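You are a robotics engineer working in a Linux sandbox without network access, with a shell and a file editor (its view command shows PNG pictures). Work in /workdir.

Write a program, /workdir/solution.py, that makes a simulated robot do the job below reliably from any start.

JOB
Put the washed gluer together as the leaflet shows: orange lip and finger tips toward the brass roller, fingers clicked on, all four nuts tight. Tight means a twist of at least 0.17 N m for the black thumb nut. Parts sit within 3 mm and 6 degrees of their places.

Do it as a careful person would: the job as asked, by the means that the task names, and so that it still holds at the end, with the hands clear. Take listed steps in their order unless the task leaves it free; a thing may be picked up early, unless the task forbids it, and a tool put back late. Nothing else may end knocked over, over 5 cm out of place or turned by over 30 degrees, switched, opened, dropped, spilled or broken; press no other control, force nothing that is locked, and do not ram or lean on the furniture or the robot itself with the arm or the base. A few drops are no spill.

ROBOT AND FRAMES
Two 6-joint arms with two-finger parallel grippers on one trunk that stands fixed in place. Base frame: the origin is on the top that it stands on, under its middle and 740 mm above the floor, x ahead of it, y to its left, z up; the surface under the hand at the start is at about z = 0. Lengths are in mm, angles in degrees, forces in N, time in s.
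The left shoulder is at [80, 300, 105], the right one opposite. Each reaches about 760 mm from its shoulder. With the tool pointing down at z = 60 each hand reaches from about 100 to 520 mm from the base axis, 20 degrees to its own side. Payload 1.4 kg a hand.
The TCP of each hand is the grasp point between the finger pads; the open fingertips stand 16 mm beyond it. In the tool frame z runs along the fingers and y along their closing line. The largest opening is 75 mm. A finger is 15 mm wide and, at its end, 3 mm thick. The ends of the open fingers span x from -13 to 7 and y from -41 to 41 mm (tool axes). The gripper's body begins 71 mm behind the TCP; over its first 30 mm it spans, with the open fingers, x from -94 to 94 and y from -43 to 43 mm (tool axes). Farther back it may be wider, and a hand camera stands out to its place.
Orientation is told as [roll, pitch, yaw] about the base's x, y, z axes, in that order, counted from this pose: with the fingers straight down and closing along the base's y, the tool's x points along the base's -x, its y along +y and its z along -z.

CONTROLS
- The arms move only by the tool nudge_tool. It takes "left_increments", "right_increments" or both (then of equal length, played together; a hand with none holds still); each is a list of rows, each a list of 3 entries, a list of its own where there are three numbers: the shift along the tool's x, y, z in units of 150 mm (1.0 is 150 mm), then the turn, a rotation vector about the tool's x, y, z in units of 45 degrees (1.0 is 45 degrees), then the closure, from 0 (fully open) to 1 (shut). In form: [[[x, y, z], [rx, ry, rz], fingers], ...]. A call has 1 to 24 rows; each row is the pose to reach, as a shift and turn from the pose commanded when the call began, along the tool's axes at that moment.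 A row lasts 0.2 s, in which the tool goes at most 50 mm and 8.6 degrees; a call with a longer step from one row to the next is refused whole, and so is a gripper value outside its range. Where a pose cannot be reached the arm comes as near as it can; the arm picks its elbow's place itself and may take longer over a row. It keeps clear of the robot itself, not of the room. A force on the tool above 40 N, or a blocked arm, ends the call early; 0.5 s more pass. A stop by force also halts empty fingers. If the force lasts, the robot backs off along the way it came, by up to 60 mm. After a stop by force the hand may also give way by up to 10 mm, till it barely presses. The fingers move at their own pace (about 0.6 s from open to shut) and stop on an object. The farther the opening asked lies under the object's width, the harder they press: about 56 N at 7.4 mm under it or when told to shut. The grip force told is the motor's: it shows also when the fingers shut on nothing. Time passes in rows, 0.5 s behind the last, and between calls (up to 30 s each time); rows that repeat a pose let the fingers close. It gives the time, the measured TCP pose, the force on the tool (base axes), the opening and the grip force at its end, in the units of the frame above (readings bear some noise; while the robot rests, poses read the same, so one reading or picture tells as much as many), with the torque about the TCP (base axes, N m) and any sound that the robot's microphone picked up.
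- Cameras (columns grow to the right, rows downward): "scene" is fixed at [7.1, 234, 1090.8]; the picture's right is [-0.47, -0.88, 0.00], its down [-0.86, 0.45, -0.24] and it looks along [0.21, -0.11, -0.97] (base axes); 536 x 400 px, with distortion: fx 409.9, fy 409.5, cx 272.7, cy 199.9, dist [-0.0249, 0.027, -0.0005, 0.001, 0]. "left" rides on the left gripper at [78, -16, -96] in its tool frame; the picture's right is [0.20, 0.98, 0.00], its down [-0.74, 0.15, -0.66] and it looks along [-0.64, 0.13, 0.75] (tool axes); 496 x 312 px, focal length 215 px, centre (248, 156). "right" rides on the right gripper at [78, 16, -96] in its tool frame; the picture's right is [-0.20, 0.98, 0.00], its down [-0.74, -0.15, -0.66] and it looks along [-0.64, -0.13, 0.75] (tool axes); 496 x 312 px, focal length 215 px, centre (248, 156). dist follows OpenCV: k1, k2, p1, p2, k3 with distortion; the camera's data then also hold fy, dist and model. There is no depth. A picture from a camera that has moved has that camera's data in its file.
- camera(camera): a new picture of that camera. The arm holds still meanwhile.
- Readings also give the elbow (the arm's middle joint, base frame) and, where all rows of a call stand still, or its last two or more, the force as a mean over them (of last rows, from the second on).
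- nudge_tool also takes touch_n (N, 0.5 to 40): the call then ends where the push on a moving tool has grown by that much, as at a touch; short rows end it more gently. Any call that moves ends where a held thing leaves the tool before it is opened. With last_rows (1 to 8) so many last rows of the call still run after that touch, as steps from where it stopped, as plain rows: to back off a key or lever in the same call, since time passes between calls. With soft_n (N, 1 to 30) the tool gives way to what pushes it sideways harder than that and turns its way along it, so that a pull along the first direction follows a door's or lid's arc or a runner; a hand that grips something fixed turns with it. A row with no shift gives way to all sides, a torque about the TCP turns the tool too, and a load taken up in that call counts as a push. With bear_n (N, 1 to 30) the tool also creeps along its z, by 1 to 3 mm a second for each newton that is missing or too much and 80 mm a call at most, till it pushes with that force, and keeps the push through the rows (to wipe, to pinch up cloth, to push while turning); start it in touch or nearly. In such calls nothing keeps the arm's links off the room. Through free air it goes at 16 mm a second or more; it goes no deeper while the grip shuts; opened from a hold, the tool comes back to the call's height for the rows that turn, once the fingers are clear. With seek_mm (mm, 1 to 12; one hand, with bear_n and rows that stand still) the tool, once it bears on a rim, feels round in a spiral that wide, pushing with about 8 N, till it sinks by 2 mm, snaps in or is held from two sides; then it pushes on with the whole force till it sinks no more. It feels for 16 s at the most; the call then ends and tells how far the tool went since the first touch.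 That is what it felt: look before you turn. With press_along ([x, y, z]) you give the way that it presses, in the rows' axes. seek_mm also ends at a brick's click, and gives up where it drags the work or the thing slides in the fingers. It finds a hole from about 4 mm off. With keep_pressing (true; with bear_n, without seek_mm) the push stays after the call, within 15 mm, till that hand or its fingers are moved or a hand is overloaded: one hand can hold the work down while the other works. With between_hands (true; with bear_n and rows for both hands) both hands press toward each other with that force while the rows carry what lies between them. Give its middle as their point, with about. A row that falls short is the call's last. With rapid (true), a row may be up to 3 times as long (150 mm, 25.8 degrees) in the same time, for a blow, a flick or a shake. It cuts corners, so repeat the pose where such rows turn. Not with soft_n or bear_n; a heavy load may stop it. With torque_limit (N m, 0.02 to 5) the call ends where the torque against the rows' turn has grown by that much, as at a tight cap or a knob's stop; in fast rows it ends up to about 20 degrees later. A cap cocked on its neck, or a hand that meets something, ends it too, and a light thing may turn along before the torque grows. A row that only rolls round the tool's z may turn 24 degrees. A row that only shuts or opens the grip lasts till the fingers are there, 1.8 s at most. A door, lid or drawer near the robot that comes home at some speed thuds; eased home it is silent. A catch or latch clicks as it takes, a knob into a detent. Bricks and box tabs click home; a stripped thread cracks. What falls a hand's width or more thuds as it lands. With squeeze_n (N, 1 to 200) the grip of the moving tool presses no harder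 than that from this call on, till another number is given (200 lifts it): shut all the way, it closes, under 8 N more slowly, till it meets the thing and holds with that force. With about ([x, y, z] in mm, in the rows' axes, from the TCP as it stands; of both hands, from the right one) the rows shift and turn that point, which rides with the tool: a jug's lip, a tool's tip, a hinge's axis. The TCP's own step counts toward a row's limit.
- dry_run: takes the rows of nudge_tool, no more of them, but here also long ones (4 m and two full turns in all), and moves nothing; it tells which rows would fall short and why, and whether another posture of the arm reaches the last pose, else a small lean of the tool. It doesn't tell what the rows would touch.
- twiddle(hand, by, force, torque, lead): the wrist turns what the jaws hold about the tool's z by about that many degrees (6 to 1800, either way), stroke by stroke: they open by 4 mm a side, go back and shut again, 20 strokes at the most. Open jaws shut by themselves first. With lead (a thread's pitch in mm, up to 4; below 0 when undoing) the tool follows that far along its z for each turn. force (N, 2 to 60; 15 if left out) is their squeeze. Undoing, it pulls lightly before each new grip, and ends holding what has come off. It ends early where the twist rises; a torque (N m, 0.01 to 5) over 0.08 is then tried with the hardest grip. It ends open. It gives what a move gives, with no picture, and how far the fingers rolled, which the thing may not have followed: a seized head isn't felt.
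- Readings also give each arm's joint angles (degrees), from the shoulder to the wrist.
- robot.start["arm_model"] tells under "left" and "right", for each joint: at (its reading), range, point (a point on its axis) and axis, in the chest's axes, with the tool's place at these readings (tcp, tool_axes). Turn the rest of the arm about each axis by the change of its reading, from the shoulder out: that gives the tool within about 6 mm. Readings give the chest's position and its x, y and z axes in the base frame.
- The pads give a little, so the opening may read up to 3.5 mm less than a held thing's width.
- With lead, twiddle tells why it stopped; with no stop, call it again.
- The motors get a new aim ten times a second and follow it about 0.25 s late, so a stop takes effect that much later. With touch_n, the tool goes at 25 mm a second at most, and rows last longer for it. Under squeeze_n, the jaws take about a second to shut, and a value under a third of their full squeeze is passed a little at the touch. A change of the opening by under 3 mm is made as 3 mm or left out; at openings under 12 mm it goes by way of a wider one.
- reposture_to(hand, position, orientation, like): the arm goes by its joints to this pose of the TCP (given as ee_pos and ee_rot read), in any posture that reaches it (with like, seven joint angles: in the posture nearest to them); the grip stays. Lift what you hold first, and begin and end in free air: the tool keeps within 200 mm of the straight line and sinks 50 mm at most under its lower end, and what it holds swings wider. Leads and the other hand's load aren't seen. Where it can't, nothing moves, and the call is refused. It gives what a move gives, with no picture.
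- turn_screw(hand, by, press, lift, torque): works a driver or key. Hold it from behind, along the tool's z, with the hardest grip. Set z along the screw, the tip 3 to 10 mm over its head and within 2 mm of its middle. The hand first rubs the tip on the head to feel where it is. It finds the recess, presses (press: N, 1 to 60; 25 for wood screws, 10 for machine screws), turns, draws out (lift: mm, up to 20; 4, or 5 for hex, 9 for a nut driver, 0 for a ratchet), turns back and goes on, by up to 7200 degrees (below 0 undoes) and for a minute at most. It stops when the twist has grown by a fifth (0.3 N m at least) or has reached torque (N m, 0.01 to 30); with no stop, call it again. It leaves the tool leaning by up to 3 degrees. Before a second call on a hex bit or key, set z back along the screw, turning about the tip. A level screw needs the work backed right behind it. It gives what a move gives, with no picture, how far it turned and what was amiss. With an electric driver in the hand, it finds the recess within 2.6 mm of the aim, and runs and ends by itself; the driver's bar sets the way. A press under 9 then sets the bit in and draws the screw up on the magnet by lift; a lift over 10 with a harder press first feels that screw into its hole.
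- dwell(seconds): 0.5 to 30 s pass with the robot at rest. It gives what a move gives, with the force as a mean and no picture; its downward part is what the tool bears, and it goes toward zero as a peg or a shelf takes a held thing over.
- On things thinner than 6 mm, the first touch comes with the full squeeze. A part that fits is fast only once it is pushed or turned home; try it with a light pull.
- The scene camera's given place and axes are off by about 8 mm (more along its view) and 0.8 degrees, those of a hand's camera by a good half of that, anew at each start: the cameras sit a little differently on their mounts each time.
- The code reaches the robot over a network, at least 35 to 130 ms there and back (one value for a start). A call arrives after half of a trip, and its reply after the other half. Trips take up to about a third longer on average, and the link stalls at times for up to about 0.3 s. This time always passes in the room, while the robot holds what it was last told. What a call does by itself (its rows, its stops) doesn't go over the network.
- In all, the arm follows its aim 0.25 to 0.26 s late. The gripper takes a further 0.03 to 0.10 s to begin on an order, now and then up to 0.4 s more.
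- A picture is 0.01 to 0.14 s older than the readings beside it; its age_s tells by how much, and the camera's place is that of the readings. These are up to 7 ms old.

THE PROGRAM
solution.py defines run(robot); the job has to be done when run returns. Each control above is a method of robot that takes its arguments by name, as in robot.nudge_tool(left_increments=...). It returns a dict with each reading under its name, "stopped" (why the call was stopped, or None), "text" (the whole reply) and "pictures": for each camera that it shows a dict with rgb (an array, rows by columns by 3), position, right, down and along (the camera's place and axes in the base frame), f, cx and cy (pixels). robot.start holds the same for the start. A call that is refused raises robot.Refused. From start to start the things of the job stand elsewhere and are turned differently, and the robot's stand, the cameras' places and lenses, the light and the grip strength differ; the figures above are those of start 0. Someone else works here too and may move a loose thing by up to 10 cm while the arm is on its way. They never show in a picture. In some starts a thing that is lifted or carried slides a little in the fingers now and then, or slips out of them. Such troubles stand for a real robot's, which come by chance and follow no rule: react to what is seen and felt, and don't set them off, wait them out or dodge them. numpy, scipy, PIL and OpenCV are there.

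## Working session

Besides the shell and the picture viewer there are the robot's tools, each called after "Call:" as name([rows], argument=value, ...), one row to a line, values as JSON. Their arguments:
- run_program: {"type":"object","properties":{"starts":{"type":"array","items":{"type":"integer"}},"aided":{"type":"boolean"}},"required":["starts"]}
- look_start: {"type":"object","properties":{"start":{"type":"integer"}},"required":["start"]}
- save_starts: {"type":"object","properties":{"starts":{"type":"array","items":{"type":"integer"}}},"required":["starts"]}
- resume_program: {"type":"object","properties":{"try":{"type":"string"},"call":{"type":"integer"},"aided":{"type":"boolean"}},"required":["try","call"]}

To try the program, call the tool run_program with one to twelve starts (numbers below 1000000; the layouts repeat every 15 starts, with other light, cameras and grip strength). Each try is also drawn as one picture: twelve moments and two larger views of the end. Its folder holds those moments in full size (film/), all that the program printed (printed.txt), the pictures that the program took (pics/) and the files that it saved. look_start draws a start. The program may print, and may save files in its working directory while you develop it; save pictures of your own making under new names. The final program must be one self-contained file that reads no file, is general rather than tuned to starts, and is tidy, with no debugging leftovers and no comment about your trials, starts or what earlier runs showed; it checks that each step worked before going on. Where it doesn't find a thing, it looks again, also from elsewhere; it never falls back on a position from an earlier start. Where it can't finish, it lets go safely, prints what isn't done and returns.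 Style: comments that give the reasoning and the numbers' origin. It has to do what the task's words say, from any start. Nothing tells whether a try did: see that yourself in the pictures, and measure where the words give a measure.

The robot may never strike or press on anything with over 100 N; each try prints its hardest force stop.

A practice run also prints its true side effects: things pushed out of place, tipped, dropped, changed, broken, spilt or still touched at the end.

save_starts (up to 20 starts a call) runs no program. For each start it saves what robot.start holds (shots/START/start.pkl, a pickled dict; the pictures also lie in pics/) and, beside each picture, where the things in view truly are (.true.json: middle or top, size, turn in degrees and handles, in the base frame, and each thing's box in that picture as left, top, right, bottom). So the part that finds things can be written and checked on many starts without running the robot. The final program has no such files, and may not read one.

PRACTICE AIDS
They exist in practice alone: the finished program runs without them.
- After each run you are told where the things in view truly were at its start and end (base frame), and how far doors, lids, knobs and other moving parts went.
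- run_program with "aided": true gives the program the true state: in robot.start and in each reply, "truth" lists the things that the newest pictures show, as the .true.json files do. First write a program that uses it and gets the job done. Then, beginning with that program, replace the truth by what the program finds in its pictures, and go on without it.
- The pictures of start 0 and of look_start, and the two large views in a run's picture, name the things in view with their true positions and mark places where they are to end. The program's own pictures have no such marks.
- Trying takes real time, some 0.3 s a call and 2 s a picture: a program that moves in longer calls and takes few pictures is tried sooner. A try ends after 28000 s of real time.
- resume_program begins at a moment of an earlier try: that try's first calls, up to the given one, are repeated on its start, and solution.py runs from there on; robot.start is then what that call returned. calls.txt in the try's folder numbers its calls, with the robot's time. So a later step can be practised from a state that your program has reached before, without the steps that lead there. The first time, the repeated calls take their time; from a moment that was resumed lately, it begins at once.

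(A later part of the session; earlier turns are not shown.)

```bash
cd /workdir && cat src/p8_nuts.py src/p9_job.py src/dev.py build.py ss.py nn.py
```

```text
# ---------------------------------------------------------------------------------------------
# Tightening a thumb nut
# ---------------------------------------------------------------------------------------------

PITCH = 1.0
# Twists (N m) beyond the arm's own friction, whose reading scatters by 0.05. The job asks for 0.17.
SNUG, TIGHT = 0.12, 0.3


class NutTurner:
    """Turns a nut clockwise on its stud, stroke by stroke. The hand may lean, so the whole arm takes part."""

    def __init__(self, handler, nut, grip, yaws):
        self.handler, self.bench, self.nut, self.grip, self.arm = handler, handler.bench, nut, grip, grip.arm
        self.first, self.last, self.yaw = yaws[0], yaws[-1], yaws[0]
        self.centre, self.height = (self.bench.frame @ nut.seat)[:3, 3], NUT.proud
        self.idle = 0.0  # what the arm reads as twist with empty fingers

    def tool(self, yaw, height):
        return shift(*self.centre) @ shift(z=height) @ turn(yaw=yaw) @ self.grip.tool

    def swing(self, yaw, push=0.0):
        """Swings the hand about the stud, and gives the twist that it then meets."""
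        path = [self.arm.goal]
        for each in np.linspace(self.yaw, yaw, int(abs(yaw - self.yaw) / 7.5) + 2)[1:]:
            path.append(self.arm.needs(self.tool(each, self.height), path[-1]))
        self.arm.follow(path[1:], push)
        self.yaw = yaw
        return self.arm.torque - self.idle

    def take_up(self):
        """Brings the open fingers round the nut."""
        arm = self.arm
        self.bench.make_room(arm)
        self.bench.travel(arm, arm.needs(self.tool(self.first, NUT_HOVER)))
        arm.set_grip(NUT.width + STROKE_GAP)
        arm.go(self.tool(self.first, NUT_HOVER))
        target, height = self.handler.see_fitted(arm.picture(), self.nut)
        self.centre = target[:3, 3]
        if height is not None:
            self.height = np.clip(height, 0, NUT.proud)
        arm.go(self.tool(self.first, self.height))
        self.idle = np.median([self.swing(yaw) for yaw in np.linspace(self.first, self.last, 6)[1:]])
        note('  idle', self.idle, self.first - self.last)  # dbg

    def stroke(self, squeeze, step, enough):
        """Turns the nut in steps till `enough` says so of the twists met, and lets go. Gives these twists."""
        arm, twists = self.arm, []
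        self.swing(self.first)
        arm.set_grip(0, squeeze)
        if abs(arm.opening - NUT.width) > 4:
            self.bench.lose(self.nut, self.nut.pose)
            raise Trouble("it is not on its stud")
        while self.yaw > self.last and not enough(np.array(twists)):
            yaw = max(self.last, self.yaw - step)
            self.height = max(0.0, self.height - PITCH * (self.yaw - yaw) / 360)
            twists.append(self.swing(yaw, push=1.5))  # the push makes the thread start
        note('  stroke', squeeze, '%.1f' % self.height, *['%.0f' % (100 * t) for t in twists])  # dbg
        arm.follow([arm.q])  # unwinds the arm, which would spring round when the fingers open
        arm.set_grip(NUT.width + STROKE_GAP)
        return np.array(twists)

    def tighten(self):
        def snug(twists):
            return (twists > SNUG).any()

        def tight(twists):
            return (twists > TIGHT).sum() > 1

        self.take_up()
        # The thread may take a turn to start, and the height is seen to within 2 mm.
        for _ in range(int((self.height + 4) / PITCH * 360 / (self.first - self.last)) + 2):
            # A squeeze of 30 N slips at about 0.3 N m, so long steps cannot overdo it; the full one gets short steps.
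            if snug(self.stroke(30, 60, snug)):
                if tight(self.stroke(200, 4, lambda twists: tight(twists) or len(twists) > 8 and not snug(twists))):
                    self.arm.rise(NUT_HOVER)
                    if not self.handler.is_down(self.arm, self.nut, 2.5):
                        raise Trouble("it binds before it is down")
                    self.nut.tight = True
                    return
        raise Trouble("it does not come tight")
# ---------------------------------------------------------------------------------------------
# The job
# ---------------------------------------------------------------------------------------------

# The leaflet's order. Each part drops in from above and is in the way of those before it.
ORDER = PAN, BRONZE_BEARING, BRASS_ROLLER, WIPER, PEG_BAR, FINGER, NYLON_BEARING, BLACK_ROLLER, CAP, NUT, PLATE
MOVES = 12  # for one seat, counting stops on the way and tries that fail


class Job:
    def __init__(self, robot):
        self.bench = Bench(robot)
        self.planner, self.handler = Planner(self.bench), Handler(self.bench)
        self.troubles = Trouble, robot.Refused
        self.arm = self.bench.arms[0]  # the one that worked last

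    def part_in(self, seat):
        return next((part for part in self.bench.parts if part.fitted and gap(part.seat, seat)[0] < 1), None)

    def find_again(self, kind, seat):
        """Looks for missing parts: one that got away over its seat may have dropped into it."""
        bench = self.bench
        point = bench.last_seen.get(kind, bench.frame[:3, 3])
        if kind in bench.last_seen and norm((point - (bench.frame @ seat)[:3, 3])[:2]) < 20:
            part = Part(kind, bench.frame @ seat)
            part.seat, part.taken_from = seat, None
            if self.handler.is_down(self.arm, part, 25):
                bench.parts.append(part)
        if bench.missing(kind):
            bench.look_round(kind, point)

    def move(self, kind, seat):
        """Takes a part of this kind to the seat, or to a spot from which it can get there."""
        if self.bench.missing(kind):
            self.find_again(kind, seat)
        try:
            plan = self.planner.next_move(kind, seat)
        except Trouble:
            for part in self.bench.parts:
                part.refused.clear()  # a grip that failed once is better than none
            raise
        note('==', kind.name, plan.grip.key, plan.seated, untwist(plan.target) * U)  # dbg
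        self.arm, seat = plan.grip.arm, inv(self.bench.frame) @ plan.target
        plan.part.refused.add(plan.grip.key)  # till it has worked
        self.handler.pick(plan.part, plan.grip)
        if plan.seated:
            self.handler.put_in(self.arm, seat)
        else:
            self.handler.put_down(self.arm, plan.target)
        plan.part.refused.clear()

    def empty_hands(self):
        for arm in self.bench.arms:
            places = self.planner.resting_places(arm)
            for _ in range(4):
                try:
                    self.handler.empty_hand(arm, places)
                    break
                except self.troubles as trouble:
                    note('TROUBLE in recovery', trouble)  # dbg
                    continue
            else:
                raise Trouble("a hand cannot put down what it holds")

    def fill(self, kind, seat):
        """Works on one seat till its part is in, and tight if it is a nut."""
        reason = "it took too many moves"
        for _ in range(MOVES):
            part = self.part_in(seat)
            try:
                if part is None:
                    self.move(kind, seat)
                elif kind is NUT and not part.tight:
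                    grip, yaws = self.planner.strokes(part)
                    note('== turn nut', grip.key, True)  # dbg
                    self.arm = grip.arm
                    NutTurner(self.handler, part, grip, yaws).tighten()
                else:
                    return
            except self.troubles as trouble:
                note('TROUBLE', trouble)  # dbg
                reason = str(trouble)
                self.empty_hands()
        raise Trouble(f"{kind.name}: {reason}")

    def withdraw(self):
        for arm in self.bench.arms:
            try:
                self.bench.park(arm)
            except self.troubles:
                arm.rise(60)


def run(robot):
    job = Job(robot)
    DEV['world'] = lambda: dict(frame=job.bench.frame, parts=[(p.kind.name, p.pose, p.in_hand, p.seat is not None) for p in job.bench.parts], leaflet=[p for _, p in job.bench.leaflet])  # dbg
    steps = [(kind, seat) for kind in ORDER for seat in kind.seats]
    try:
        job.bench.begin()
        while steps:
            checkpoint(job, len(steps))  # dbg
            job.fill(*steps[0])
            steps.pop(0)
        print("The gluer is put together.")
    except job.troubles as trouble:
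        # Later parts would shut out the one that is missing, so the work ends here.
        print(f"Stopped ({trouble}). Not done:", ", ".join(kind.name for kind, _ in steps))
    job.withdraw()
import os, pickle, time, sys
np.set_printoptions(precision=2, suppress=True, linewidth=200)
cv2.setNumThreads(1)
U = np.array([1, 1, 1, 57.2958, 57.2958, 57.2958])
DEV = dict(n=0, robot=None, calls=0, t0=time.time(), live=False, truth=None, clock=0)
def note(*a):
    if not DEV['live']: return
    s = ' '.join(f'{x:.2f}' if isinstance(x, (float, np.floating)) else str(x) for x in a)
    with open('notes.txt', 'a') as f: f.write(f"[{DEV['calls']} p{DEV['n']-1}] {s}\n")
def keep(arm, view):
    if not DEV['live']: return
    os.makedirs('views', exist_ok=True)
    d = dict(side=arm.side, q=view.q, opening=view.opening, tool=view.tool, mount=arm.mount, errors=arm.errors, truth=DEV['truth'], pic={k: v for k, v in DEV['pic'].items() if k != 'rgb'},
             png=cv2.imencode('.png', view.rgb)[1], world=DEV['world']() if 'world' in DEV else None)
    pickle.dump(d, open(f"views/{DEV['n']:03d}.pkl", 'wb')); DEV['n'] += 1
class Spy:
    def __init__(s, r): s.r = r; s.start = r.start; s.Refused = r.Refused; DEV['live'] = True
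    def __getattr__(s, name):
        def call(**k):
            DEV['calls'] += 1
            r = getattr(s.r, name)(**k)
            with open('replies.txt', 'a') as f: f.write(f"#{DEV['calls']} {name} {r.get('text', '') if name != 'camera' else ''}\n")
            if name == 'camera': DEV['truth'] = r.get('truth'); DEV['pic'] = r['pictures'][k['camera']]
            else:
                DEV['clock'] = r.get('clock', DEV['clock']); DEV['reply'] = r
                for l in r['text'].split('\n'):
                    if any(w in l for w in ('sound', 'heard', 'click', 'thud', 'crack', 'microphone')) and 'snap' not in l: note('SOUND', l)
            return r
        return call
def guarded(f):
    def run(robot):
        import traceback
        try: f(Spy(robot))
        except Exception: note('CRASH', traceback.format_exc()); print('CRASH', traceback.format_exc().splitlines()[-1])
        note('cpu', time.process_time(), 'real', time.time() - DEV['t0'], 'clock', DEV['clock'])
    return run
def checkpoint(job, left):
    if not DEV['live']: return
    b = job.bench; os.makedirs('state', exist_ok=True)
    d = dict(calls=DEV['calls'], n=DEV['n'], left=left, frame=b.frame, leaflet=[p for _, p in b.leaflet], cradles=[p for s, p in b.fixtures if s is CRADLE],
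             last_seen={k.name: p for k, p in b.last_seen.items()},
             parts=[dict({k: v for k, v in vars(p).items() if k not in ('kind', 'shape')}, kind=p.kind.name) for p in b.parts],
             arms=[{k: v for k, v in vars(a).items() if k != 'robot'} for a in b.arms])
    pickle.dump(d, open(f'state/{left:02d}.pkl', 'wb'))
    if not os.path.exists('state/bare.pkl'): pickle.dump(dict(bare=b.bare.bare, seen=b.bare.seen), open('state/bare.pkl', 'wb'))
    note('step', left, 'clock', DEV['clock'])
run = guarded(run)
def restore(job, folder, left):
    b = job.bench; d = pickle.load(open(f'{folder}/state/{left:02d}.pkl', 'rb')); K = {k.name: k for k in KINDS}
    b.frame = d['frame']; b.leaflet = [(LEAFLET, p) for p in d['leaflet']]; b.fixtures += [(CRADLE, p) for p in d['cradles']]
    b.last_seen = {K[n]: p for n, p in d['last_seen'].items()}; b.parts = []
    for e in d['parts']:
        p = Part(K[e['kind']], e['pose']); vars(p).update({k: v for k, v in e.items() if k != 'kind'}); b.parts.append(p)
    for a, e in zip(b.arms, d['arms']): vars(a).update(e)
    b.bare = Overhead.__new__(Overhead); vars(b.bare).update(pickle.load(open(f'{folder}/state/bare.pkl', 'rb')))
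    DEV['calls'], DEV['n'] = d['calls'], d['n']
    return d
import glob,sys,re
src='\n\n'.join(open(f).read() for f in sorted(glob.glob('/workdir/src/p*.py')))
if 'final' in sys.argv:
    open('/workdir/solution.py','w').write(''.join(l for l in src.splitlines(True) if not l.rstrip().endswith('# dbg')))
else:
    dev=src+'\n\n'+open('/workdir/src/dev.py').read()
    open('/workdir/prog.py','w').write(dev)
    extra=[a for a in sys.argv[1:] if a.endswith('.py')]
    open('/workdir/solution.py','w').write(dev+''.join('\n'+open(a).read() for a in extra))
"""one line a move: ss.py run start... [env F=regex to keep]"""
import sys,re,ld,os
for st in sys.argv[2:]:
    t=open(ld.rundir(int(sys.argv[1]),int(st))+'/notes.txt').read(); out=[]
    for blk in re.split(r'\n(?=\[\d+ p-?\d+\] ==)',t)[1:]:
        L=[l for l in blk.split('\n') if l.startswith('[')]; m=re.search(r"p(\d+)\] == (.*) \('(.).*, (-?\d+)\) (\w)",L[0])
        s=f"p{m[1]} {m[2][:9]} {m[3]}{m[4]}{'' if m[5]=='T' else ' relay'}"
        num=lambda l:[float(x) for x in re.findall(r'-?\d+\.?\d*',l.split(']',1)[1])]
        fr=[num(l)[0] for l in L if '  frame' in l]
        if fr: s+=' f%.0f'%(100*min(fr))
        k=0
        for l in L:
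            if ' sink ' in l and num(l): s+=' s%.1f'%num(l)[-1]
            if ' feel ' in l: s+=' F%.1f'%num(l)[-1]
            if ' push ' in l: s+=' P%.0f%s'%(num(l)[0],'+' if 'True' in l else '-')
            if 'SLID' in l and max(map(abs,num(l)[2:]))>2.5: s+=' SLID(%.0f,%.0f,%.0f)'%tuple(num(l)[i] for i in (2,4,6))
            if ' fitted ' in l: s+=' in%.0f:%.1f'%(100*num(l)[0],num(l)[2])
            if 'WIDE' in l: s+=' WIDE%.0f(%.0f,%.0f)'%(100*num(l)[0],*num(l)[2:4])
            if ' idle ' in l: s+=' idle%.0f/%.0f'%(100*num(l)[0],num(l)[1])
            if ' stroke 30' in l: k+=1
            if ' stroke 200' in l: s+=f' {k}x['+' '.join(l.split()[5:][-7:])+']'
            if any(w in l for w in ('TROUBLE','SOUND','CRASH')): s+=' | '+re.sub(r'stopped in row \d+ \(\w+ hand\): |TROUBLE |; the commanded.*','',l.split(']',1)[1])[:50].strip()
        out.append(s)
    print('---',st); print('\n'.join(o[:260] for o in out if re.search(os.environ.get('F','.'),o)))
"""compact notes: nt.py run start [regex] [from-regex]"""
import sys,re,ld
t=open(ld.rundir(int(sys.argv[1]),int(sys.argv[2]))+'/notes.txt').read()
pat=sys.argv[3] if len(sys.argv)>3 else '==|TROUBLE|CRASH|sink|seated|SOUND|STOP|lifted|push|stock|cpu'
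t=t[re.search(sys.argv[4] if len(sys.argv)>4 else '==',t).start():]
if len(sys.argv)>5: t=t[:re.search(sys.argv[5],t).start()]
for l in t.split('\n'):
    if re.search(pat,l):
        l=re.sub(r'-?\d+\.\d+',lambda m:('%.1f'%float(m[0])).replace('-0.0','0').replace('.0',''),l) if 'share' not in pat else l
        if '==' not in l and 'TROUBLE' not in l: l=re.sub(r'^\[\d+ (p\d+)\]',r'\1',l)
        print(re.sub(r' +',' ',l).replace('[ ','[')[:170])
```

```bash
cd /workdir && cat src/p1_shapes.py
```

```text
# ---------------------------------------------------------------------------------------------
# Shapes
# ---------------------------------------------------------------------------------------------

class Shape:
    """A union of convex solids, with sample points on its edges and faces."""

    def __init__(self, step):
        self.step = step  # spacing of the edge samples
        self.solids = []  # (planes, centre, radius)
        self.corners_by_solid = []
        self.rods = []  # cylinders, whose side edges depend on the viewpoint
        self.edges = []  # rows of point, tangent, flag for edges that count even on a flat face
        self.faces = []  # rows of point, normal

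    def line(self, a, b, always=True):
        a, b = np.array(a, float), np.array(b, float)
        length = norm(b - a)
        if length > 1.5:
            n = max(1, round(length / self.step))
            for share in (np.arange(n) + 0.5) / n:
                self.edges.append(np.r_[a + share * (b - a), (b - a) / length, always])

    def ring(self, centre, radius, axis=2):
        u, v = np.eye(3)[(axis + 1) % 3], np.eye(3)[(axis + 2) % 3]
        for t in np.linspace(0, 2 * np.pi, max(12, int(2 * np.pi * radius / self.step)), endpoint=False):
            c, s = np.cos(t), np.sin(t)
            self.edges.append(np.r_[centre + radius * (c * u + s * v), c * v - s * u, 1])

    def solid(self, corners, edges=True):
        corners = np.array(corners, float)
        self.corners_by_solid.append(corners)
        hull = ConvexHull(corners)
        planes = hull.equations
        centre = corners.mean(0)
        distinct = np.unique(planes.round(4), axis=0, return_index=True)[1]
        self.solids.append((planes[distinct], centre, norm(corners - centre, axis=1).max()))
        spread = np.random.default_rng(0)
        for i, triangle in enumerate(hull.simplices):
            a, b, c = corners[triangle]
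            count = int(norm(np.cross(b - a, c - a)) / (4 * self.step ** 2) + spread.random())
            for weights in spread.dirichlet([1.5] * 3, count):
                self.faces.append(np.r_[weights @ corners[triangle], planes[i, :3]])
            for j in hull.neighbors[i]:
                if edges and j > i and planes[i, :3] @ planes[j, :3] < 0.95:
                    self.line(*corners[np.intersect1d(triangle, hull.simplices[j])], always=False)

    def box(self, xs, ys, zs, edges=True):
        self.solid([(x, y, z) for x in xs for y in ys for z in zs], edges)

    def prism(self, outline_xz, ys):
        self.solid([(x, y, z) for x, z in outline_xz for y in ys])

    def rod(self, start, end, radius, rings=(True, True)):
        start, end = np.array(start, float), np.array(end, float)
        axis = int(np.argmax(abs(end - start)))
        t = np.arange(16) * np.pi / 8
        rim = radius * np.roll(np.c_[0 * t, np.cos(t), np.sin(t)], axis, axis=1)
        self.solid(np.vstack([start + rim, end + rim]), edges=False)
        self.rods.append((start, end, radius))
        for centre, drawn in zip((start, end), rings):
            if drawn:
                self.ring(centre, radius, axis)

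    def done(self, keep=None):
        """Drops the seams between the solids, and the edge points that `keep` rejects."""
        edges, faces = np.array(self.edges).reshape(-1, 7), np.array(self.faces)
        self.corners = np.vstack(self.corners_by_solid)
        self.centre = (self.corners.min(0) + self.corners.max(0)) / 2
        self.half = self.corners.max(0) - self.centre
        self.radius = norm(self.corners - self.centre, axis=1).max()
        self.faces = faces[self.distance(faces[:, :3] + 0.1 * faces[:, 3:]) > 0]
        self.skin = np.vstack([edges[:, :3], self.faces[:, :3]])
        # Around a seam, half of a small circle lies inside the material.
        u = np.cross(edges[:, 3:6], [0.31, 0.57, 0.76])
        u /= norm(u, axis=1, keepdims=True)
        v = np.cross(edges[:, 3:6], u)
        inside = sum(self.distance(edges[:, :3] + 0.2 * (u * np.cos(t) + v * np.sin(t))) < 0
                     for t in (np.arange(24) + 0.37) * np.pi / 12)
        real = ((abs(inside - 12) > 1) | (edges[:, 6] > 0)) & (inside < 23)
        if keep:
            real &= keep(*edges[:, :3].T)
        self.edges = edges[real, :6]
        return self

    def distance(self, points, far=10.0):
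        """A lower bound of the points' distance from the shape, negative inside, at most `far`."""
        result = np.full(len(points), far)
        close = np.flatnonzero((abs(points - self.centre) < self.half + far).all(1))
        for planes, centre, radius in self.solids if len(close) else ():
            near = close[((points[close] - centre) ** 2).sum(1) < (radius + far) ** 2]
            if len(near):
                result[near] = np.minimum(result[near], (points[near] @ planes[:, :3].T + planes[:, 3]).max(1))
        return result

    def hides(self, eye, points, grow=-0.08):
        """Which points the shape, thickened by `grow`, hides from the eye."""
        rays = points - eye
        units = rays / norm(rays, axis=1, keepdims=True)
        hidden = np.zeros(len(points), bool)
        for planes, centre, radius in self.solids:
            to_centre = centre - eye
            near = to_centre @ to_centre - (units @ to_centre) ** 2 < (radius + 2 * abs(grow)) ** 2
            near &= ~hidden
            if near.any():
                rate = rays[near] @ planes[:, :3].T + 1e-12
                t = -(planes[:, :3] @ eye + planes[:, 3] - grow) / rate
                hidden[near] = np.where(rate < 0, t, 0).max(1) < np.where(rate > 0, t, 1).min(1).clip(max=1)
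        return hidden

    def outline(self, eye):
        """The edge samples (point, tangent) that can be seen from the eye."""
        rows = [self.edges]
        for start, end, radius in self.rods:
            length = norm(end - start)
            axis = (end - start) / length
            out = eye - start - (eye - start) @ axis * axis
            if norm(out) > 1.05 * radius:
                n = max(1, int(length / self.step))
                line = start + np.outer((np.arange(n) + 0.5) / n, end - start)
                c, out = radius / norm(out), out / norm(out)
                for side in (1, -1):
                    offset = radius * (c * out + side * np.sqrt(1 - c * c) * np.cross(axis, out))
                    rows.append(np.c_[line + offset, np.tile(axis, (n, 1))])
        rows = np.vstack(rows)
        return rows[~self.hides(eye, rows[:, :3])]


# The measures below were taken from close pictures of the kit. Every part has its origin at the
# middle of its underside (the rollers on their axis), and the frame's axes once it is in place:
# y along the rollers, x from the wiper bar toward the peg bar.
BASE_TOP, SILL, NOTCH_FLOOR, PILLAR_TOP, POST_TOP, STUD_TOP = 14.1, 25.8, 43.8, 62.9, 89.8, 109.9
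CHEEK_Y, STUD_X, NOTCH_X, PILLAR_X, PILLAR_Y, PEG_PITCH = 90.0, 28.0, 50.0, -66.0, 72.0, 43.5
SIGNS = (1, -1)


def frame_shape():
    s = Shape(3.0)
    s.box((-99, 74), (-113.8, 113.8), (0, BASE_TOP))
    for a in SIGNS:
        ys = (a * 85, a * 94.9)
        s.box((-67.9, 67.9), ys, (BASE_TOP, SILL))
        s.box((-29.8, 29.8), (a * 74.8, a * 78.6), (BASE_TOP, 17.7))  # ribs round the pan
        s.rod((PILLAR_X, a * PILLAR_Y, BASE_TOP), (PILLAR_X, a * PILLAR_Y, PILLAR_TOP), 7)
        s.rod((PILLAR_X, a * PILLAR_Y, PILLAR_TOP), (PILLAR_X, a * PILLAR_Y, 70), 2.8, (True, False))
        for b in SIGNS:
            s.box((b * 38.6, b * 42.4), (a * 40, a * 70), (BASE_TOP, 17.7))
            s.box((b * 37.9, b * 67.9), ys, (SILL, NOTCH_FLOOR))
            for outline in ([(15.1, SILL), (37.9, SILL), (37.9, POST_TOP), (17.5, POST_TOP), (15.1, 85.8)],
                            [(37.9, NOTCH_FLOOR), (44.6, NOTCH_FLOOR), (44.6, 54.4), (42.7, 57.7), (37.9, 57.7)],
                            [(67.9, NOTCH_FLOOR), (55.4, NOTCH_FLOOR), (55.4, 54.4), (57.3, 57.7), (67.9, 57.7)]):
                s.prism([(b * x, z) for x, z in outline], ys)
            s.rod((b * STUD_X, a * CHEEK_Y, POST_TOP), (b * STUD_X, a * CHEEK_Y, STUD_TOP), 2.85)
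    return s.done(lambda x, y, z: z > 1)  # the foot's edge drowns in its shadow


def bearing_shape(floor, height):
    s = Shape(1.5)
    s.box((-14.7, 14.7), (-9.5, 9.5), (0, floor))
    for a in SIGNS:
        s.prism([(a * 5.4, floor), (a * 14.7, floor), (a * 14.7, height), (a * 7.5, height),
                 (a * 5.4, height - 3.2)], (-9.5, 9.5))
        for b in SIGNS:
            s.box((a * 14.7, a * 19), (b * 5.4, b * 9.5), (0, height))
    return s.done()


def finger_shape():
    s = Shape(1.2)
    s.box((-8.9, 8.9), (-6.9, 6.9), (0, 13.7))
    s.prism([(-8.9, 0.5), (-8.9, 6.4), (-34, 3.2), (-34, 1.5)], (-3, 3))
    s.ring((0, 0, 13.7), 3.15)
    return s.done(lambda x, y, z: (x > -9) | (z > 2.5))


def bar_shape(with_lip):
    s = Shape(2.0)
    s.box((-7.9, 7.9), (-84.2, 84.2), (0, 16))
    for a in SIGNS:
        s.box((-4.9, 4.9), (a * 84.2, a * 98), (3, 13))
    if with_lip:
        s.prism([(7.9, 4.2), (7.9, 8.2), (29.9, 5.4), (29.9, 4.2)], (-63.7, 63.7))
    else:
        for y in (-PEG_PITCH, 0, PEG_PITCH):
            s.rod((0, y, 16), (0, y, 22), 2.35)
    # The steel's sides mirror what lies round them, so only the upper edges show.
    return s.done(lambda x, y, z: (z > 12.9) | ((x > 8) & (z > 5)))


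def cap_shape():
    s = Shape(1.5)
    s.box((-39, 39), (-8.9, 8.9), (0, 9.5))
    for a in SIGNS:
        s.ring((a * STUD_X, 0, 9.5), 3.45)
    return s.done()


def nut_shape():
    s = Shape(1.2)
    s.rod((0, 0, 0), (0, 0, 12.8), 12.2)
    s.ring((0, 0, 12.8), 3.0)
    return s.done()


def plate_shape():
    s = Shape(2.0)
    s.box((-28, 28), (-82, 82), (0, 4))
    for a in SIGNS:
        s.box((-28, 28), (a * 61.3, a * 64.3), (4, 14))
        s.ring((0, a * PILLAR_Y, 4), 3.35)
    return s.done(lambda x, y, z: z > 3.9)


def pan_shape():
    s = Shape(2.5)
    s.box((-38, 38), (-74, 74), (0, 2), edges=False)
    for a in SIGNS:
        s.box((a * 36, a * 38), (-74, 74), (0, 24), edges=False)
        s.box((-38, 38), (a * 72, a * 74), (0, 24), edges=False)
        for inset in (-0.1, 2.1):  # the rim's two edges, short of the round corners
            s.line((a * (38 - inset), -67, 24.1), (a * (38 - inset), 67, 24.1))
            s.line((-31, a * (74 - inset), 24.1), (31, a * (74 - inset), 24.1))
    return s.done()


def roller_shape(radius, shoulder):
    s = Shape(2.0)
    s.rod((0, -65.8, 0), (0, 65.8, 0), radius)
    for a in SIGNS:
        s.rod((0, a * 65.8, 0), (0, a * 80, 0), shoulder)
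        s.rod((0, a * 80, 0), (0, a * 100, 0), 5)
    return s.done()


def cradle_shape():
    """The two forks in which a roller lies at the start, in the roller's axes."""
    s = Shape(3.0)
    for a in SIGNS:
        s.box((-16, 16), (a * 69, a * 80), (-25, 5))
    return s.done()


def leaflet_shape():
    """The leaflet's board, which leans back by 30 degrees from the middle of its foot."""
    s = Shape(12.0)
    s.prism([(0, 0), (190, 0), (165, 286)], (-214, 214))
    return s.done()


def jaw_shape():
    """One gripper finger in the tool's axes, with y counted from its pad."""
    s = Shape(1.5)
    sections = [[(x0, y0, z), (7, y0, z), (7, y1, z), (x0, y1, z)] for z, x0, y0, y1 in (
        (16, -3.8, 0, 2.5), (6, -13.6, 0.1, 4.6), (-8, -26.7, 0.85, 6.9), (-25, -42, 1.9, 13.6),
        (-45, -60, 3.1, 22.2), (-62, -85, 4, 29))]
    for lower, upper in zip(sections, sections[1:]):
        s.solid(lower + upper, edges=False)
        for a, b in zip(lower, upper):
            s.line(a, b)
    for a, b in zip(sections[0], np.roll(sections[0], 1, axis=0)):
        s.line(a, b)
    return s.done(lambda x, y, z: z > -45)


def palm_shape():
    """The racks and rails behind the fingers."""
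    s = Shape(4.0)
    s.box((-94, 8), (-60, 60), (-100, -61))
    return s.done()


def wrist_shape():
    """The camera on its stalk and the wrist's motors, generously."""
    s = Shape(6.0)
    s.box((8, 95), (-32, 32), (-120, -78))
    s.box((-85, 8), (-40, 40), (-230, -100))
    return s.done()


def post_shape(radius, height):
    s = Shape(6.0)
    s.rod((0, 0, 0), (0, 0, height), radius)
    return s.done()


FRAME, JAW, PALM, WRIST = frame_shape(), jaw_shape(), palm_shape(), wrist_shape()


def jaw_poses(opening):
    return [shift(y=opening / 2), shift(y=-opening / 2) @ np.diag([1.0, -1, 1, 1])]


def hand_bodies(tool, opening):
    return [(JAW, tool @ jaw) for jaw in jaw_poses(opening)] + [(PALM, tool), (WRIST, tool)]


def clearance(bodies, obstacles, far=10.0):
    """The least distance between two lists of (shape, pose), at most `far`."""
    least = far
    for a, pose_a in bodies:
        back = inv(pose_a)
        for b, pose_b in obstacles:
            b_in_a = back @ pose_b
            # Most pairs are settled by their bounding boxes.
            if (abs(moved(b_in_a, b.centre) - a.centre) < a.half + abs(b_in_a[:3, :3]) @ b.half + far).all():
                least = min(least, a.distance(moved(b_in_a, b.skin), far).min(),
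                            b.distance(moved(inv(b_in_a), a.skin), far).min())
    return least


def lowest(bodies):
    return min(moved(pose, shape.corners)[:, 2].min() for shape, pose in bodies)
```

```bash
cd /workdir && cat src/p2_vision.py dv.py t17.py
```

```text
# ---------------------------------------------------------------------------------------------
# Fitting shapes to pictures
# ---------------------------------------------------------------------------------------------

def sigmas(position, angle):
    """Uncertainties of a pose, from mm and degrees (one number, or one for each axis)."""
    return np.r_[np.broadcast_to(position, 3), np.radians(np.broadcast_to(angle, 3))]


def grid(reach, step, axes=np.eye(3)[:2]):
    """Offsets within a disc or ball along the given axes."""
    line = np.arange(-(reach // step), reach // step + 1) * step
    points = np.stack(np.meshgrid(*[line] * len(axes)), -1).reshape(-1, len(axes))
    return points[norm(points, axis=1) <= reach] @ axes


class Fit:
    """A fitted pose, the share of the edge samples that lie on an edge, and their number."""

    def __init__(self, pose, share=0.0, count=0, information=None):
        self.pose, self.share, self.count, self.information = pose, share, count, information


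class View:
    """A picture with its camera's pose. Poses given to its methods are in the same axes as that."""

    def __init__(self, picture):
        self.rgb = picture["rgb"]
        self.focal = picture["f"]
        self.centre = np.array([picture["cx"], picture["cy"]]) - 0.5  # pixel middles are whole numbers here
        self.size = np.array(self.rgb.shape[1::-1])
        self.camera = shift(*picture["position"])
        axes = np.c_[picture["right"], picture["down"], picture["along"]]
        self.camera[:3, :3] = Rotation.from_matrix(axes).as_matrix()
        # The gamma lifts the shadows, where much of the dark blue frame lies.
        self.image = cv2.GaussianBlur(255 * (self.rgb / np.float32(255)) ** np.float32(0.7), (0, 0), 0.5)
        self.blockers = []  # (shape, pose in the camera's axes) of what rides with the camera
        self.oriented = None
        # Light and colour cast vary, so colours are told as log ratios to the table's green.
        logs = np.log(cv2.GaussianBlur(self.rgb.astype(np.float32), (0, 0), 0.8) + 3)
        colour = np.dstack([logs[..., 0] - logs[..., 1], logs[..., 2] - logs[..., 1], logs[..., 1]])
        green = colour[(colour[..., 0] < -0.06) & (colour[..., 1] < -0.04) & (colour[..., 2] > 3.8)]
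        self.colour = colour - (np.median(green, axis=0) if len(green) else 0)  # redder, bluer, brighter

    def pixels(self, points):
        """Where points in the camera's axes show."""
        return points[:, :2] / np.maximum(points[:, 2:], 1) * self.focal + self.centre

    def on_plane(self, uv, height=0.0):
        """The points at that height that show at these pixels (far away, if they look level or up)."""
        rays = np.c_[(uv - self.centre) / self.focal, np.ones(len(uv))] @ self.camera[:3, :3].T
        eye = self.camera[:3, 3]
        return eye + rays * (height - eye[2]) / np.minimum(rays[:, 2:], -1e-3)

    def unblocked(self, points, others=(), margin=3):
        """Which points (camera's axes) lie in the picture and are not behind the hand or `others`."""
        uv = self.pixels(points)
        free = (points[:, 2] > 20) & (uv > margin).all(1) & (uv < self.size - 1 - margin).all(1)
        to_camera = inv(self.camera)
        for shape, pose, grow in ([(s, p, 0.7) for s, p in self.blockers]
                                  + [(s, to_camera @ p, 0.3) for s, p in others]):
            if free.any():
                back = inv(pose)
                free[free] = ~shape.hides(back[:3, 3], moved(back, points[free]), grow)
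        return free

    def visible_edges(self, shape, pose, others=()):
        local = inv(self.camera) @ pose
        rows = shape.outline(inv(local)[:3, 3])
        return rows[self.unblocked(moved(local, rows[:, :3]), others)]

    def project_edges(self, rows, pose):
        """Edge samples in the camera's axes, their pixels, and the edges' normals in the picture."""
        local = inv(self.camera) @ pose
        points = moved(local, rows[:, :3])
        uv = self.pixels(points)
        along = self.pixels(points + 0.1 * rows[:, 3:] @ local[:3, :3].T) - uv
        return points, uv, np.c_[-along[:, 1], along[:, 0]] / (norm(along, axis=1, keepdims=True) + 1e-9)

    def nearest_edges(self, uv, normals, reach):
        """How far along each normal the likeliest edge lies (pixels), and its strength (0 to 1)."""
        t = np.arange(-reach - 1, reach + 1.01, 0.5)
        across = uv[:, None] + t[:, None] * normals[:, None]
        profile = 0
        for side in (-1, 0, 1):
            at = (across + side * normals[:, None, ::-1] * [-1, 1]).astype(np.float32)
            profile = profile + cv2.remap(self.image, at, None, cv2.INTER_CUBIC, borderMode=cv2.BORDER_REPLICATE) / 3
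        slope = norm(profile[:, 2:] - profile[:, :-2], axis=2)
        before, here, after, t = slope[:, :-2], slope[:, 1:-1], slope[:, 2:], t[2:-2]
        peak = (here > before) & (here >= after) & (here > 4)  # the grain gives slopes of up to 4
        merit = np.where(peak, np.minimum(here, 25) ** 0.7 * np.exp(-0.5 * (t / (0.6 * reach)) ** 2), 0)
        best = np.arange(len(uv)), merit.argmax(1)
        bend = np.minimum(before[best] - 2 * here[best] + after[best], -1e-6)
        offset = t[best[1]] + 0.25 * (before[best] - after[best]) / bend
        return np.where(peak[best], offset, 0), np.where(peak[best], np.minimum(here[best] / 15, 1), 0)

    def equations(self, rows, pose, anchor, reach):
        """Normal equations for a small move of the shape in the anchor's axes, and the share that fits."""
        points, uv, normals = self.project_edges(rows, pose)
        offset, strength = self.nearest_edges(uv, normals, reach)
        local = inv(self.camera) @ anchor
        rate = self.focal / points[:, 2:] * np.c_[normals, -(normals * points[:, :2]).sum(1) / points[:, 2]]
        rate = rate @ local[:3, :3]
        J = np.c_[rate, np.cross(moved(inv(local), points), rate)]
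        # An edge is found to 0.25 px, but neighbouring samples share their errors: each counts as 0.7 px.
        weight = 2 * strength / (1 + (offset / (0.3 * reach + 0.1)) ** 2) ** 2
        return J.T @ (J * weight[:, None]), J.T @ (weight * offset), np.mean((abs(offset) < 0.8) & (strength > 0))

    def fit(self, shape, pose, sigma, anchor=None, others=(), reaches=(3, 2, 1.5, 1.5), expected=None):
        """Moves the shape's edges onto the picture's, starting from `pose`.

        The shape is thought to lie at `expected`, give or take `sigma` in the anchor's axes.
        """
        expected = pose if expected is None else expected
        anchor = expected if anchor is None else anchor
        prior = np.diag(sigma ** -2.0)
        rows, seen_at = None, None
        for reach in reaches:
            if rows is None or gap(seen_at, pose)[0] > 1.5 or gap(seen_at, pose)[1] > 2:
                rows, seen_at = self.visible_edges(shape, pose, others), pose
            if len(rows) < 8:
                return Fit(pose, information=0 * prior)
            H, g, share = self.equations(rows, pose, anchor, reach)
            strayed = untwist(inv(anchor) @ pose @ inv(expected) @ anchor)
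            pose = anchor @ twist(np.linalg.solve(H + prior, g - prior @ strayed)) @ inv(anchor) @ pose
        return Fit(pose, share, len(rows), H)

    def silhouette(self, bodies, grow=0):
        """A mask of the pixels that the bodies cover, widened by `grow` pixels."""
        mask = np.zeros(self.rgb.shape[:2], np.uint8)
        for shape, pose in bodies:
            local = inv(self.camera) @ pose
            for corners in shape.corners_by_solid:
                points = moved(local, corners)
                points = points[points[:, 2] > 5]
                if len(points) > 2:
                    outline = cv2.convexHull((16 * self.pixels(points)).round().astype(np.int32))
                    cv2.fillConvexPoly(mask, outline, 1, shift=4)
        return cv2.dilate(mask, np.ones((2 * grow + 1,) * 2)) > 0

    def hand_mask(self):
        return self.silhouette([(shape, self.camera @ pose) for shape, pose in self.blockers], 3)

    def edge_maps(self):
        """Edge strength for eight directions; capped, so that no single strong edge rules."""
        if self.oriented is None:
            smooth = cv2.GaussianBlur(self.image, (0, 0), 0.6)
            gx, gy = (cv2.Sobel(smooth, cv2.CV_32F, *d) / 8 for d in ((1, 0), (0, 1)))
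            slopes = [norm(gx * np.float32(np.cos(t)) + gy * np.float32(np.sin(t)), axis=2)
                      for t in np.arange(8) * np.pi / 8]
            self.oriented = np.array([cv2.GaussianBlur(np.clip(slopes[k] - slopes[k - 4], 0, 8), (0, 0), 0.8)
                                      for k in range(8)])
            self.oriented[:, self.hand_mask()] = 1  # neither for nor against
        return self.oriented

    def read_map(self, values, points, outside, *layer):
        """The values of a map where points (camera's axes, in an array of any shape) show."""
        u, v = self.pixels(points.reshape(-1, 3)).round().astype(int).T.reshape((2,) + points.shape[:-1])
        inside = (u >= 0) & (v >= 0) & (u < self.size[0]) & (v < self.size[1])
        return np.where(inside, values[(*layer, v * inside, u * inside)], outside)

    def sweep(self, shape, poses, offsets, paint=None, count=1):
        """Tries each pose at each offset, and gives those at which edges and colour agree best."""
        found, steps = [], (offsets @ self.camera[:3, :3])[:, None]
        for pose in poses:
            local = inv(self.camera) @ pose
            rows = shape.outline(inv(local)[:3, 3])
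            points, _, normals = self.project_edges(rows[::1 + len(rows) // 120], pose)
            bins = np.round(np.arctan2(normals[:, 1], normals[:, 0]) / np.pi * 8).astype(int) % 8
            votes = self.read_map(self.edge_maps(), points + steps, 1, bins).mean(1)
            if paint is not None:
                faces = shape.faces[::1 + len(shape.faces) // 60, :3]
                votes *= 0.2 + self.read_map(paint, moved(local, faces) + steps, 0.5).mean(1)
            found.append((votes.max(), shift(*offsets[votes.argmax()]) @ pose))
        return [pose for _, pose in sorted(found, key=lambda item: -item[0])[:count]]

    def slide(self, shape, poses, reach, others=(), count=1):
        """Shifts each pose across the picture, by up to `reach` pixels, to where the most edges agree."""
        maps = np.pad(self.edge_maps(), ((0, 0), (reach, reach), (reach, reach)), constant_values=1)
        found = []
        for pose in poses:
            rows = self.visible_edges(shape, pose, others)
            if len(rows) < 8:
                continue
            points, uv, normals = self.project_edges(rows[::1 + len(rows) // 400], pose)
            bins = np.round(np.arctan2(normals[:, 1], normals[:, 0]) / np.pi * 8).astype(int) % 8
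            votes = sum(maps[k, y:y + 2 * reach + 1, x:x + 2 * reach + 1]
                        for (x, y), k in zip(uv.round().astype(int), bins)) / len(uv)
            y, x = np.unravel_index(votes.argmax(), votes.shape)
            step = np.array([x - reach, y - reach]) / np.mean(1 / points[:, 2]) / self.focal
            found.append((votes[y, x], shift(*self.camera[:3, :2] @ step) @ pose))
        return [pose for _, pose in sorted(found, key=lambda item: -item[0])[:count]]
from prog import *
import ld, time, pickle
from ld import grid as tiles, save, vd, nviews, small
def bench(st):
    class R: start=ld.start(st%15)
    return Bench(R)
def load(run,st,n,b=None,cal=None):
    d=vd(run,st,n); v=View(dict(d['pic'],rgb=d['rgb'])); v.q,v.opening,v.tool=d['q'],d['opening'],d['tool']; v.side=d['side']; v.truth=d['truth']; v.d=d
    v.camera=v.tool@d['mount']; v.blockers=hand_bodies(inv(d['mount']),v.opening)[:3]
    if b is not None:
        v.arm=b.arms[d['side']=='right']; v.arm.mount_camera(v)
    return v
def draw(v,items,k=2,others=(),crop=None,gamma=.7):
    im=cv2.resize(ld.gam(v.rgb,gamma),None,fx=k,fy=k,interpolation=cv2.INTER_CUBIC); cols=[(255,255,0),(255,0,255),(0,255,255),(255,0,0),(255,255,255)]; pts=[]
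    for i,(s,p) in enumerate(items):
        rows=v.visible_edges(s,p,[o for o in others if o[1] is not p])
        uv=(v.project_edges(rows,p)[1]+.5)*k if len(rows) else []
        for x,y in uv: im[int(y),int(x)]=cols[i%5]; pts.append((x,y))
    if crop is not None:
        c=(v.pixels(moved(inv(v.camera),np.array([crop[0]],float)))[0]*k).astype(int); w,h=crop[1]*k//2,crop[2]*k//2
        im=np.pad(im,((2000,2000),(2000,2000),(0,0)))[2000+c[1]-h:2000+c[1]+h,2000+c[0]-w:2000+c[0]+w]
    return np.ascontiguousarray(im[::-1,::-1])
def calibrated(run,st):
    b=bench(st); c=pickle.load(open(ld.rundir(run,st)+'/cal.pkl','rb')); b.frame=c['frame']
    for a,e,m in zip(b.arms,c['errors'],c['mounts']): a.set_errors(e); a.mount=m
    return b
def all_truth(run,st):
    T={}
    for n in range(nviews(run,st)):
        for t in vd(run,st,n)['truth'] or []: T[t['name'],tuple(t['centre'])]=t
    return list(T.values())
def stocked(run,st):
    b=calibrated(run,st); V=[load(run,st,n,b) for n in range(nviews(run,st))]; V=[v for v in V if v.opening>70]
    L,P=pickle.load(open(ld.rundir(run,st)+'/found.pkl','rb')); K={k.name:k for k in KINDS}
    if run==12:
        for v in V: v.camera=raised(v.camera,2.1)
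        for a in b.arms:
            e=a.errors.copy(); e[14]+=2.1; a.set_errors(e)
    b.leaflet=[(LEAFLET,l) for l in L]; b.parts=[Part(K[n],p) for n,p in P]; b.bare=Overhead(V,0)
    b.fixtures += [(CRADLE, part.pose) for part in b.parts if part.kind in (BRASS_ROLLER, BLACK_ROLLER)]
    return b
KN={k.name:k for k in KINDS}
def scene(v):
    w=v.d['world']; items=[(FRAME,w['frame'])]; held=None
    for n,p,ih,f in w['parts']:
        if p is None: held=(KN[n].shape,v.tool@ih)
        elif f: items.append((KN[n].shape,p))
    return items,held
def job_at(run,st,left):
    class R: start=ld.start(st%15); Refused=KeyError
    j=Job(R); restore(j,ld.rundir(run,st),left); return j
from dv import *
import sys
run,st=int(sys.argv[1]),int(sys.argv[2]); ims=[]
k=int(os.environ.get('K',2)); w,h=map(int,os.environ.get('WH','496,312').split(','))
for n in map(int,sys.argv[3:]):
    v=load(run,st,n); items,held=scene(v)
    crop=None if w==496 else (moved(v.tool,(0,0,float(os.environ.get("Z",20)))),w,h)
    if not os.environ.get('ONLY')=='fit': ims.append(draw(v,[],k=k,gamma=.6,crop=crop))
    al=items+([held] if held else [])
    if not os.environ.get('ONLY')=='raw': ims.append(draw(v,al,k=k,others=al,gamma=.6,crop=crop))
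save('a',tiles(ims,int(os.environ.get('C',2))))
```

```bash
cd /workdir && python3 ss.py 21 30 33 | cut -c1-220; python3 nn.py 21 30 'sink|line up|fitted|released|go' '== glue' '== bronze' | head -30; python3 nn.py 21 33 'sink|line up|fitted|released|go' '== glue' '== bronze' | head -30
```

```text
--- 30
p26 glue pan l0 f69 s1.7 in68:2.5 | there is no way to take it there | there is no way to take it there | there is no way to take it there | there is no way to take it there | there is no way to take it there | there is 
--- 33
p32 glue pan l0 f75 s1.4 in84:0.2
p39 bronze be l7 f76 s0.4 in73:0.9
p46 bronze be l14 f72 s-1.7 in90:-0.2
p53 brass rol l7 f85 s1.7 in84:1.3
p60 wiper bar r7 f87 s10.6 SLID(-1,-0,4) s14.4 s15.4 s7.4 SLID(0,1,7) s-0.0 in83:-0.4
p75 peg bar r14 f62 WIDE45(27,-10) s0.9 in88:-0.1
p82 brass fin r14 f74 s5.0 F0.7 P25+ in86:0.4
p90 brass fin r21 f61 WIDE33(80,-19) WIDE36(81,-24) s5.2 F2.3 s0.9 P19+ in89:0.8
p97 brass fin r0 relay
p101 brass fin l7 f78 SLID(-0,-1,-4) s4.8 F1.7 s0.7 P13+ in90:-0.6
p109 nylon bea r7 relay
p113 nylon bea l7 f66 SLID(2,2,-4) s0.9 in94:1.9
p120 nylon bea r0 f56 WIDE53(49,1) s-0.1 in90:0.3
p127 black rol l7 f83 s1.0 in78:-0.5
p134 red cap l7 f62 s0.7 WIDE36(85,4) in77:-0.5
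p140 red cap r-14 relay
p144 red cap r7 f85 s-1.4 in91:-0.6
p151 thumb nut l7 f60 SLID(0,1,4) WIDE35(22,-4) s4.9 in96:6.5
p158 turn nut l0 f81 in92:6.0 idle6/170 | it is not on its stud in96:0.9
p160 thumb nut l7 f76 in94:0.3 | the hand is held up
p161 thumb nut l14 f64 in94:0.7 | the hand is held up
p162 thumb nut l7 f70 in90:1.0 | the hand is held up
p163 thumb nut l7 f75 in88:0.5 in89:0.5 | the hand is held up | in recovery the force on the tool passed its limi | in recovery the held thing left the tool
p183 thumb nut l7 f36 WIDE33(50,-36) | the frame is not where it was
p206 thumb nut l7 f32 WIDE36(53,-16) | the frame is not where it was
p229 thumb nut l7 f28 WIDE31(62,28) | the frame is not where it was
p252 thumb nut l7 | the arm was blocked (hand on something outside)
p270 thumb nut l7 | the arm was blocked (hand on something outside)
p288 thumb nut l7 | the arm was blocked (hand on something outside)
p33 go 0 [-0.7 -0.1 -0.6] 0 [0 0. 0 0 0 0]
p34 go 0 [0 -0.4 -0.6] 1.6 [0 0 0 0 0 0. ]
p36 go 0 [-0.1 -0.5 -0.2] 1.6 [0 0 0 0. 0 0]
p37 line up [0.2 0.4 -0.8 -0.1 0.2 0.1]
p37 go 0 [0.4 -0.1 -0.8] 1.6 [0 0 0 0 0. 0]
p38 line up [-0.1 0.1 -1.3 0 -0.2 -0.3]
p38 go 0 [0.4 0.3 0.1] 1.5 [0 -0.1 0 0 0 0]
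p38 sink 0.3,-0.5,2.2 -0.2,-0.8,2.2 0.1,-1.6,1.9 0.3,-1.1,1.4
p38 released [-0.4 -0.1 0.2 ]
p39 fitted 0.8 270 0.2Traceback (most recent call last):
  File "/workdir/nn.py", line 6, in <module>
    if len(sys.argv)>5: t=t[:re.search(sys.argv[5],t).start()]
                             ^^^^^^^^^^^^^^^^^^^^^^^^^^^^^^
AttributeError: 'NoneType' object has no attribute 'start'
```

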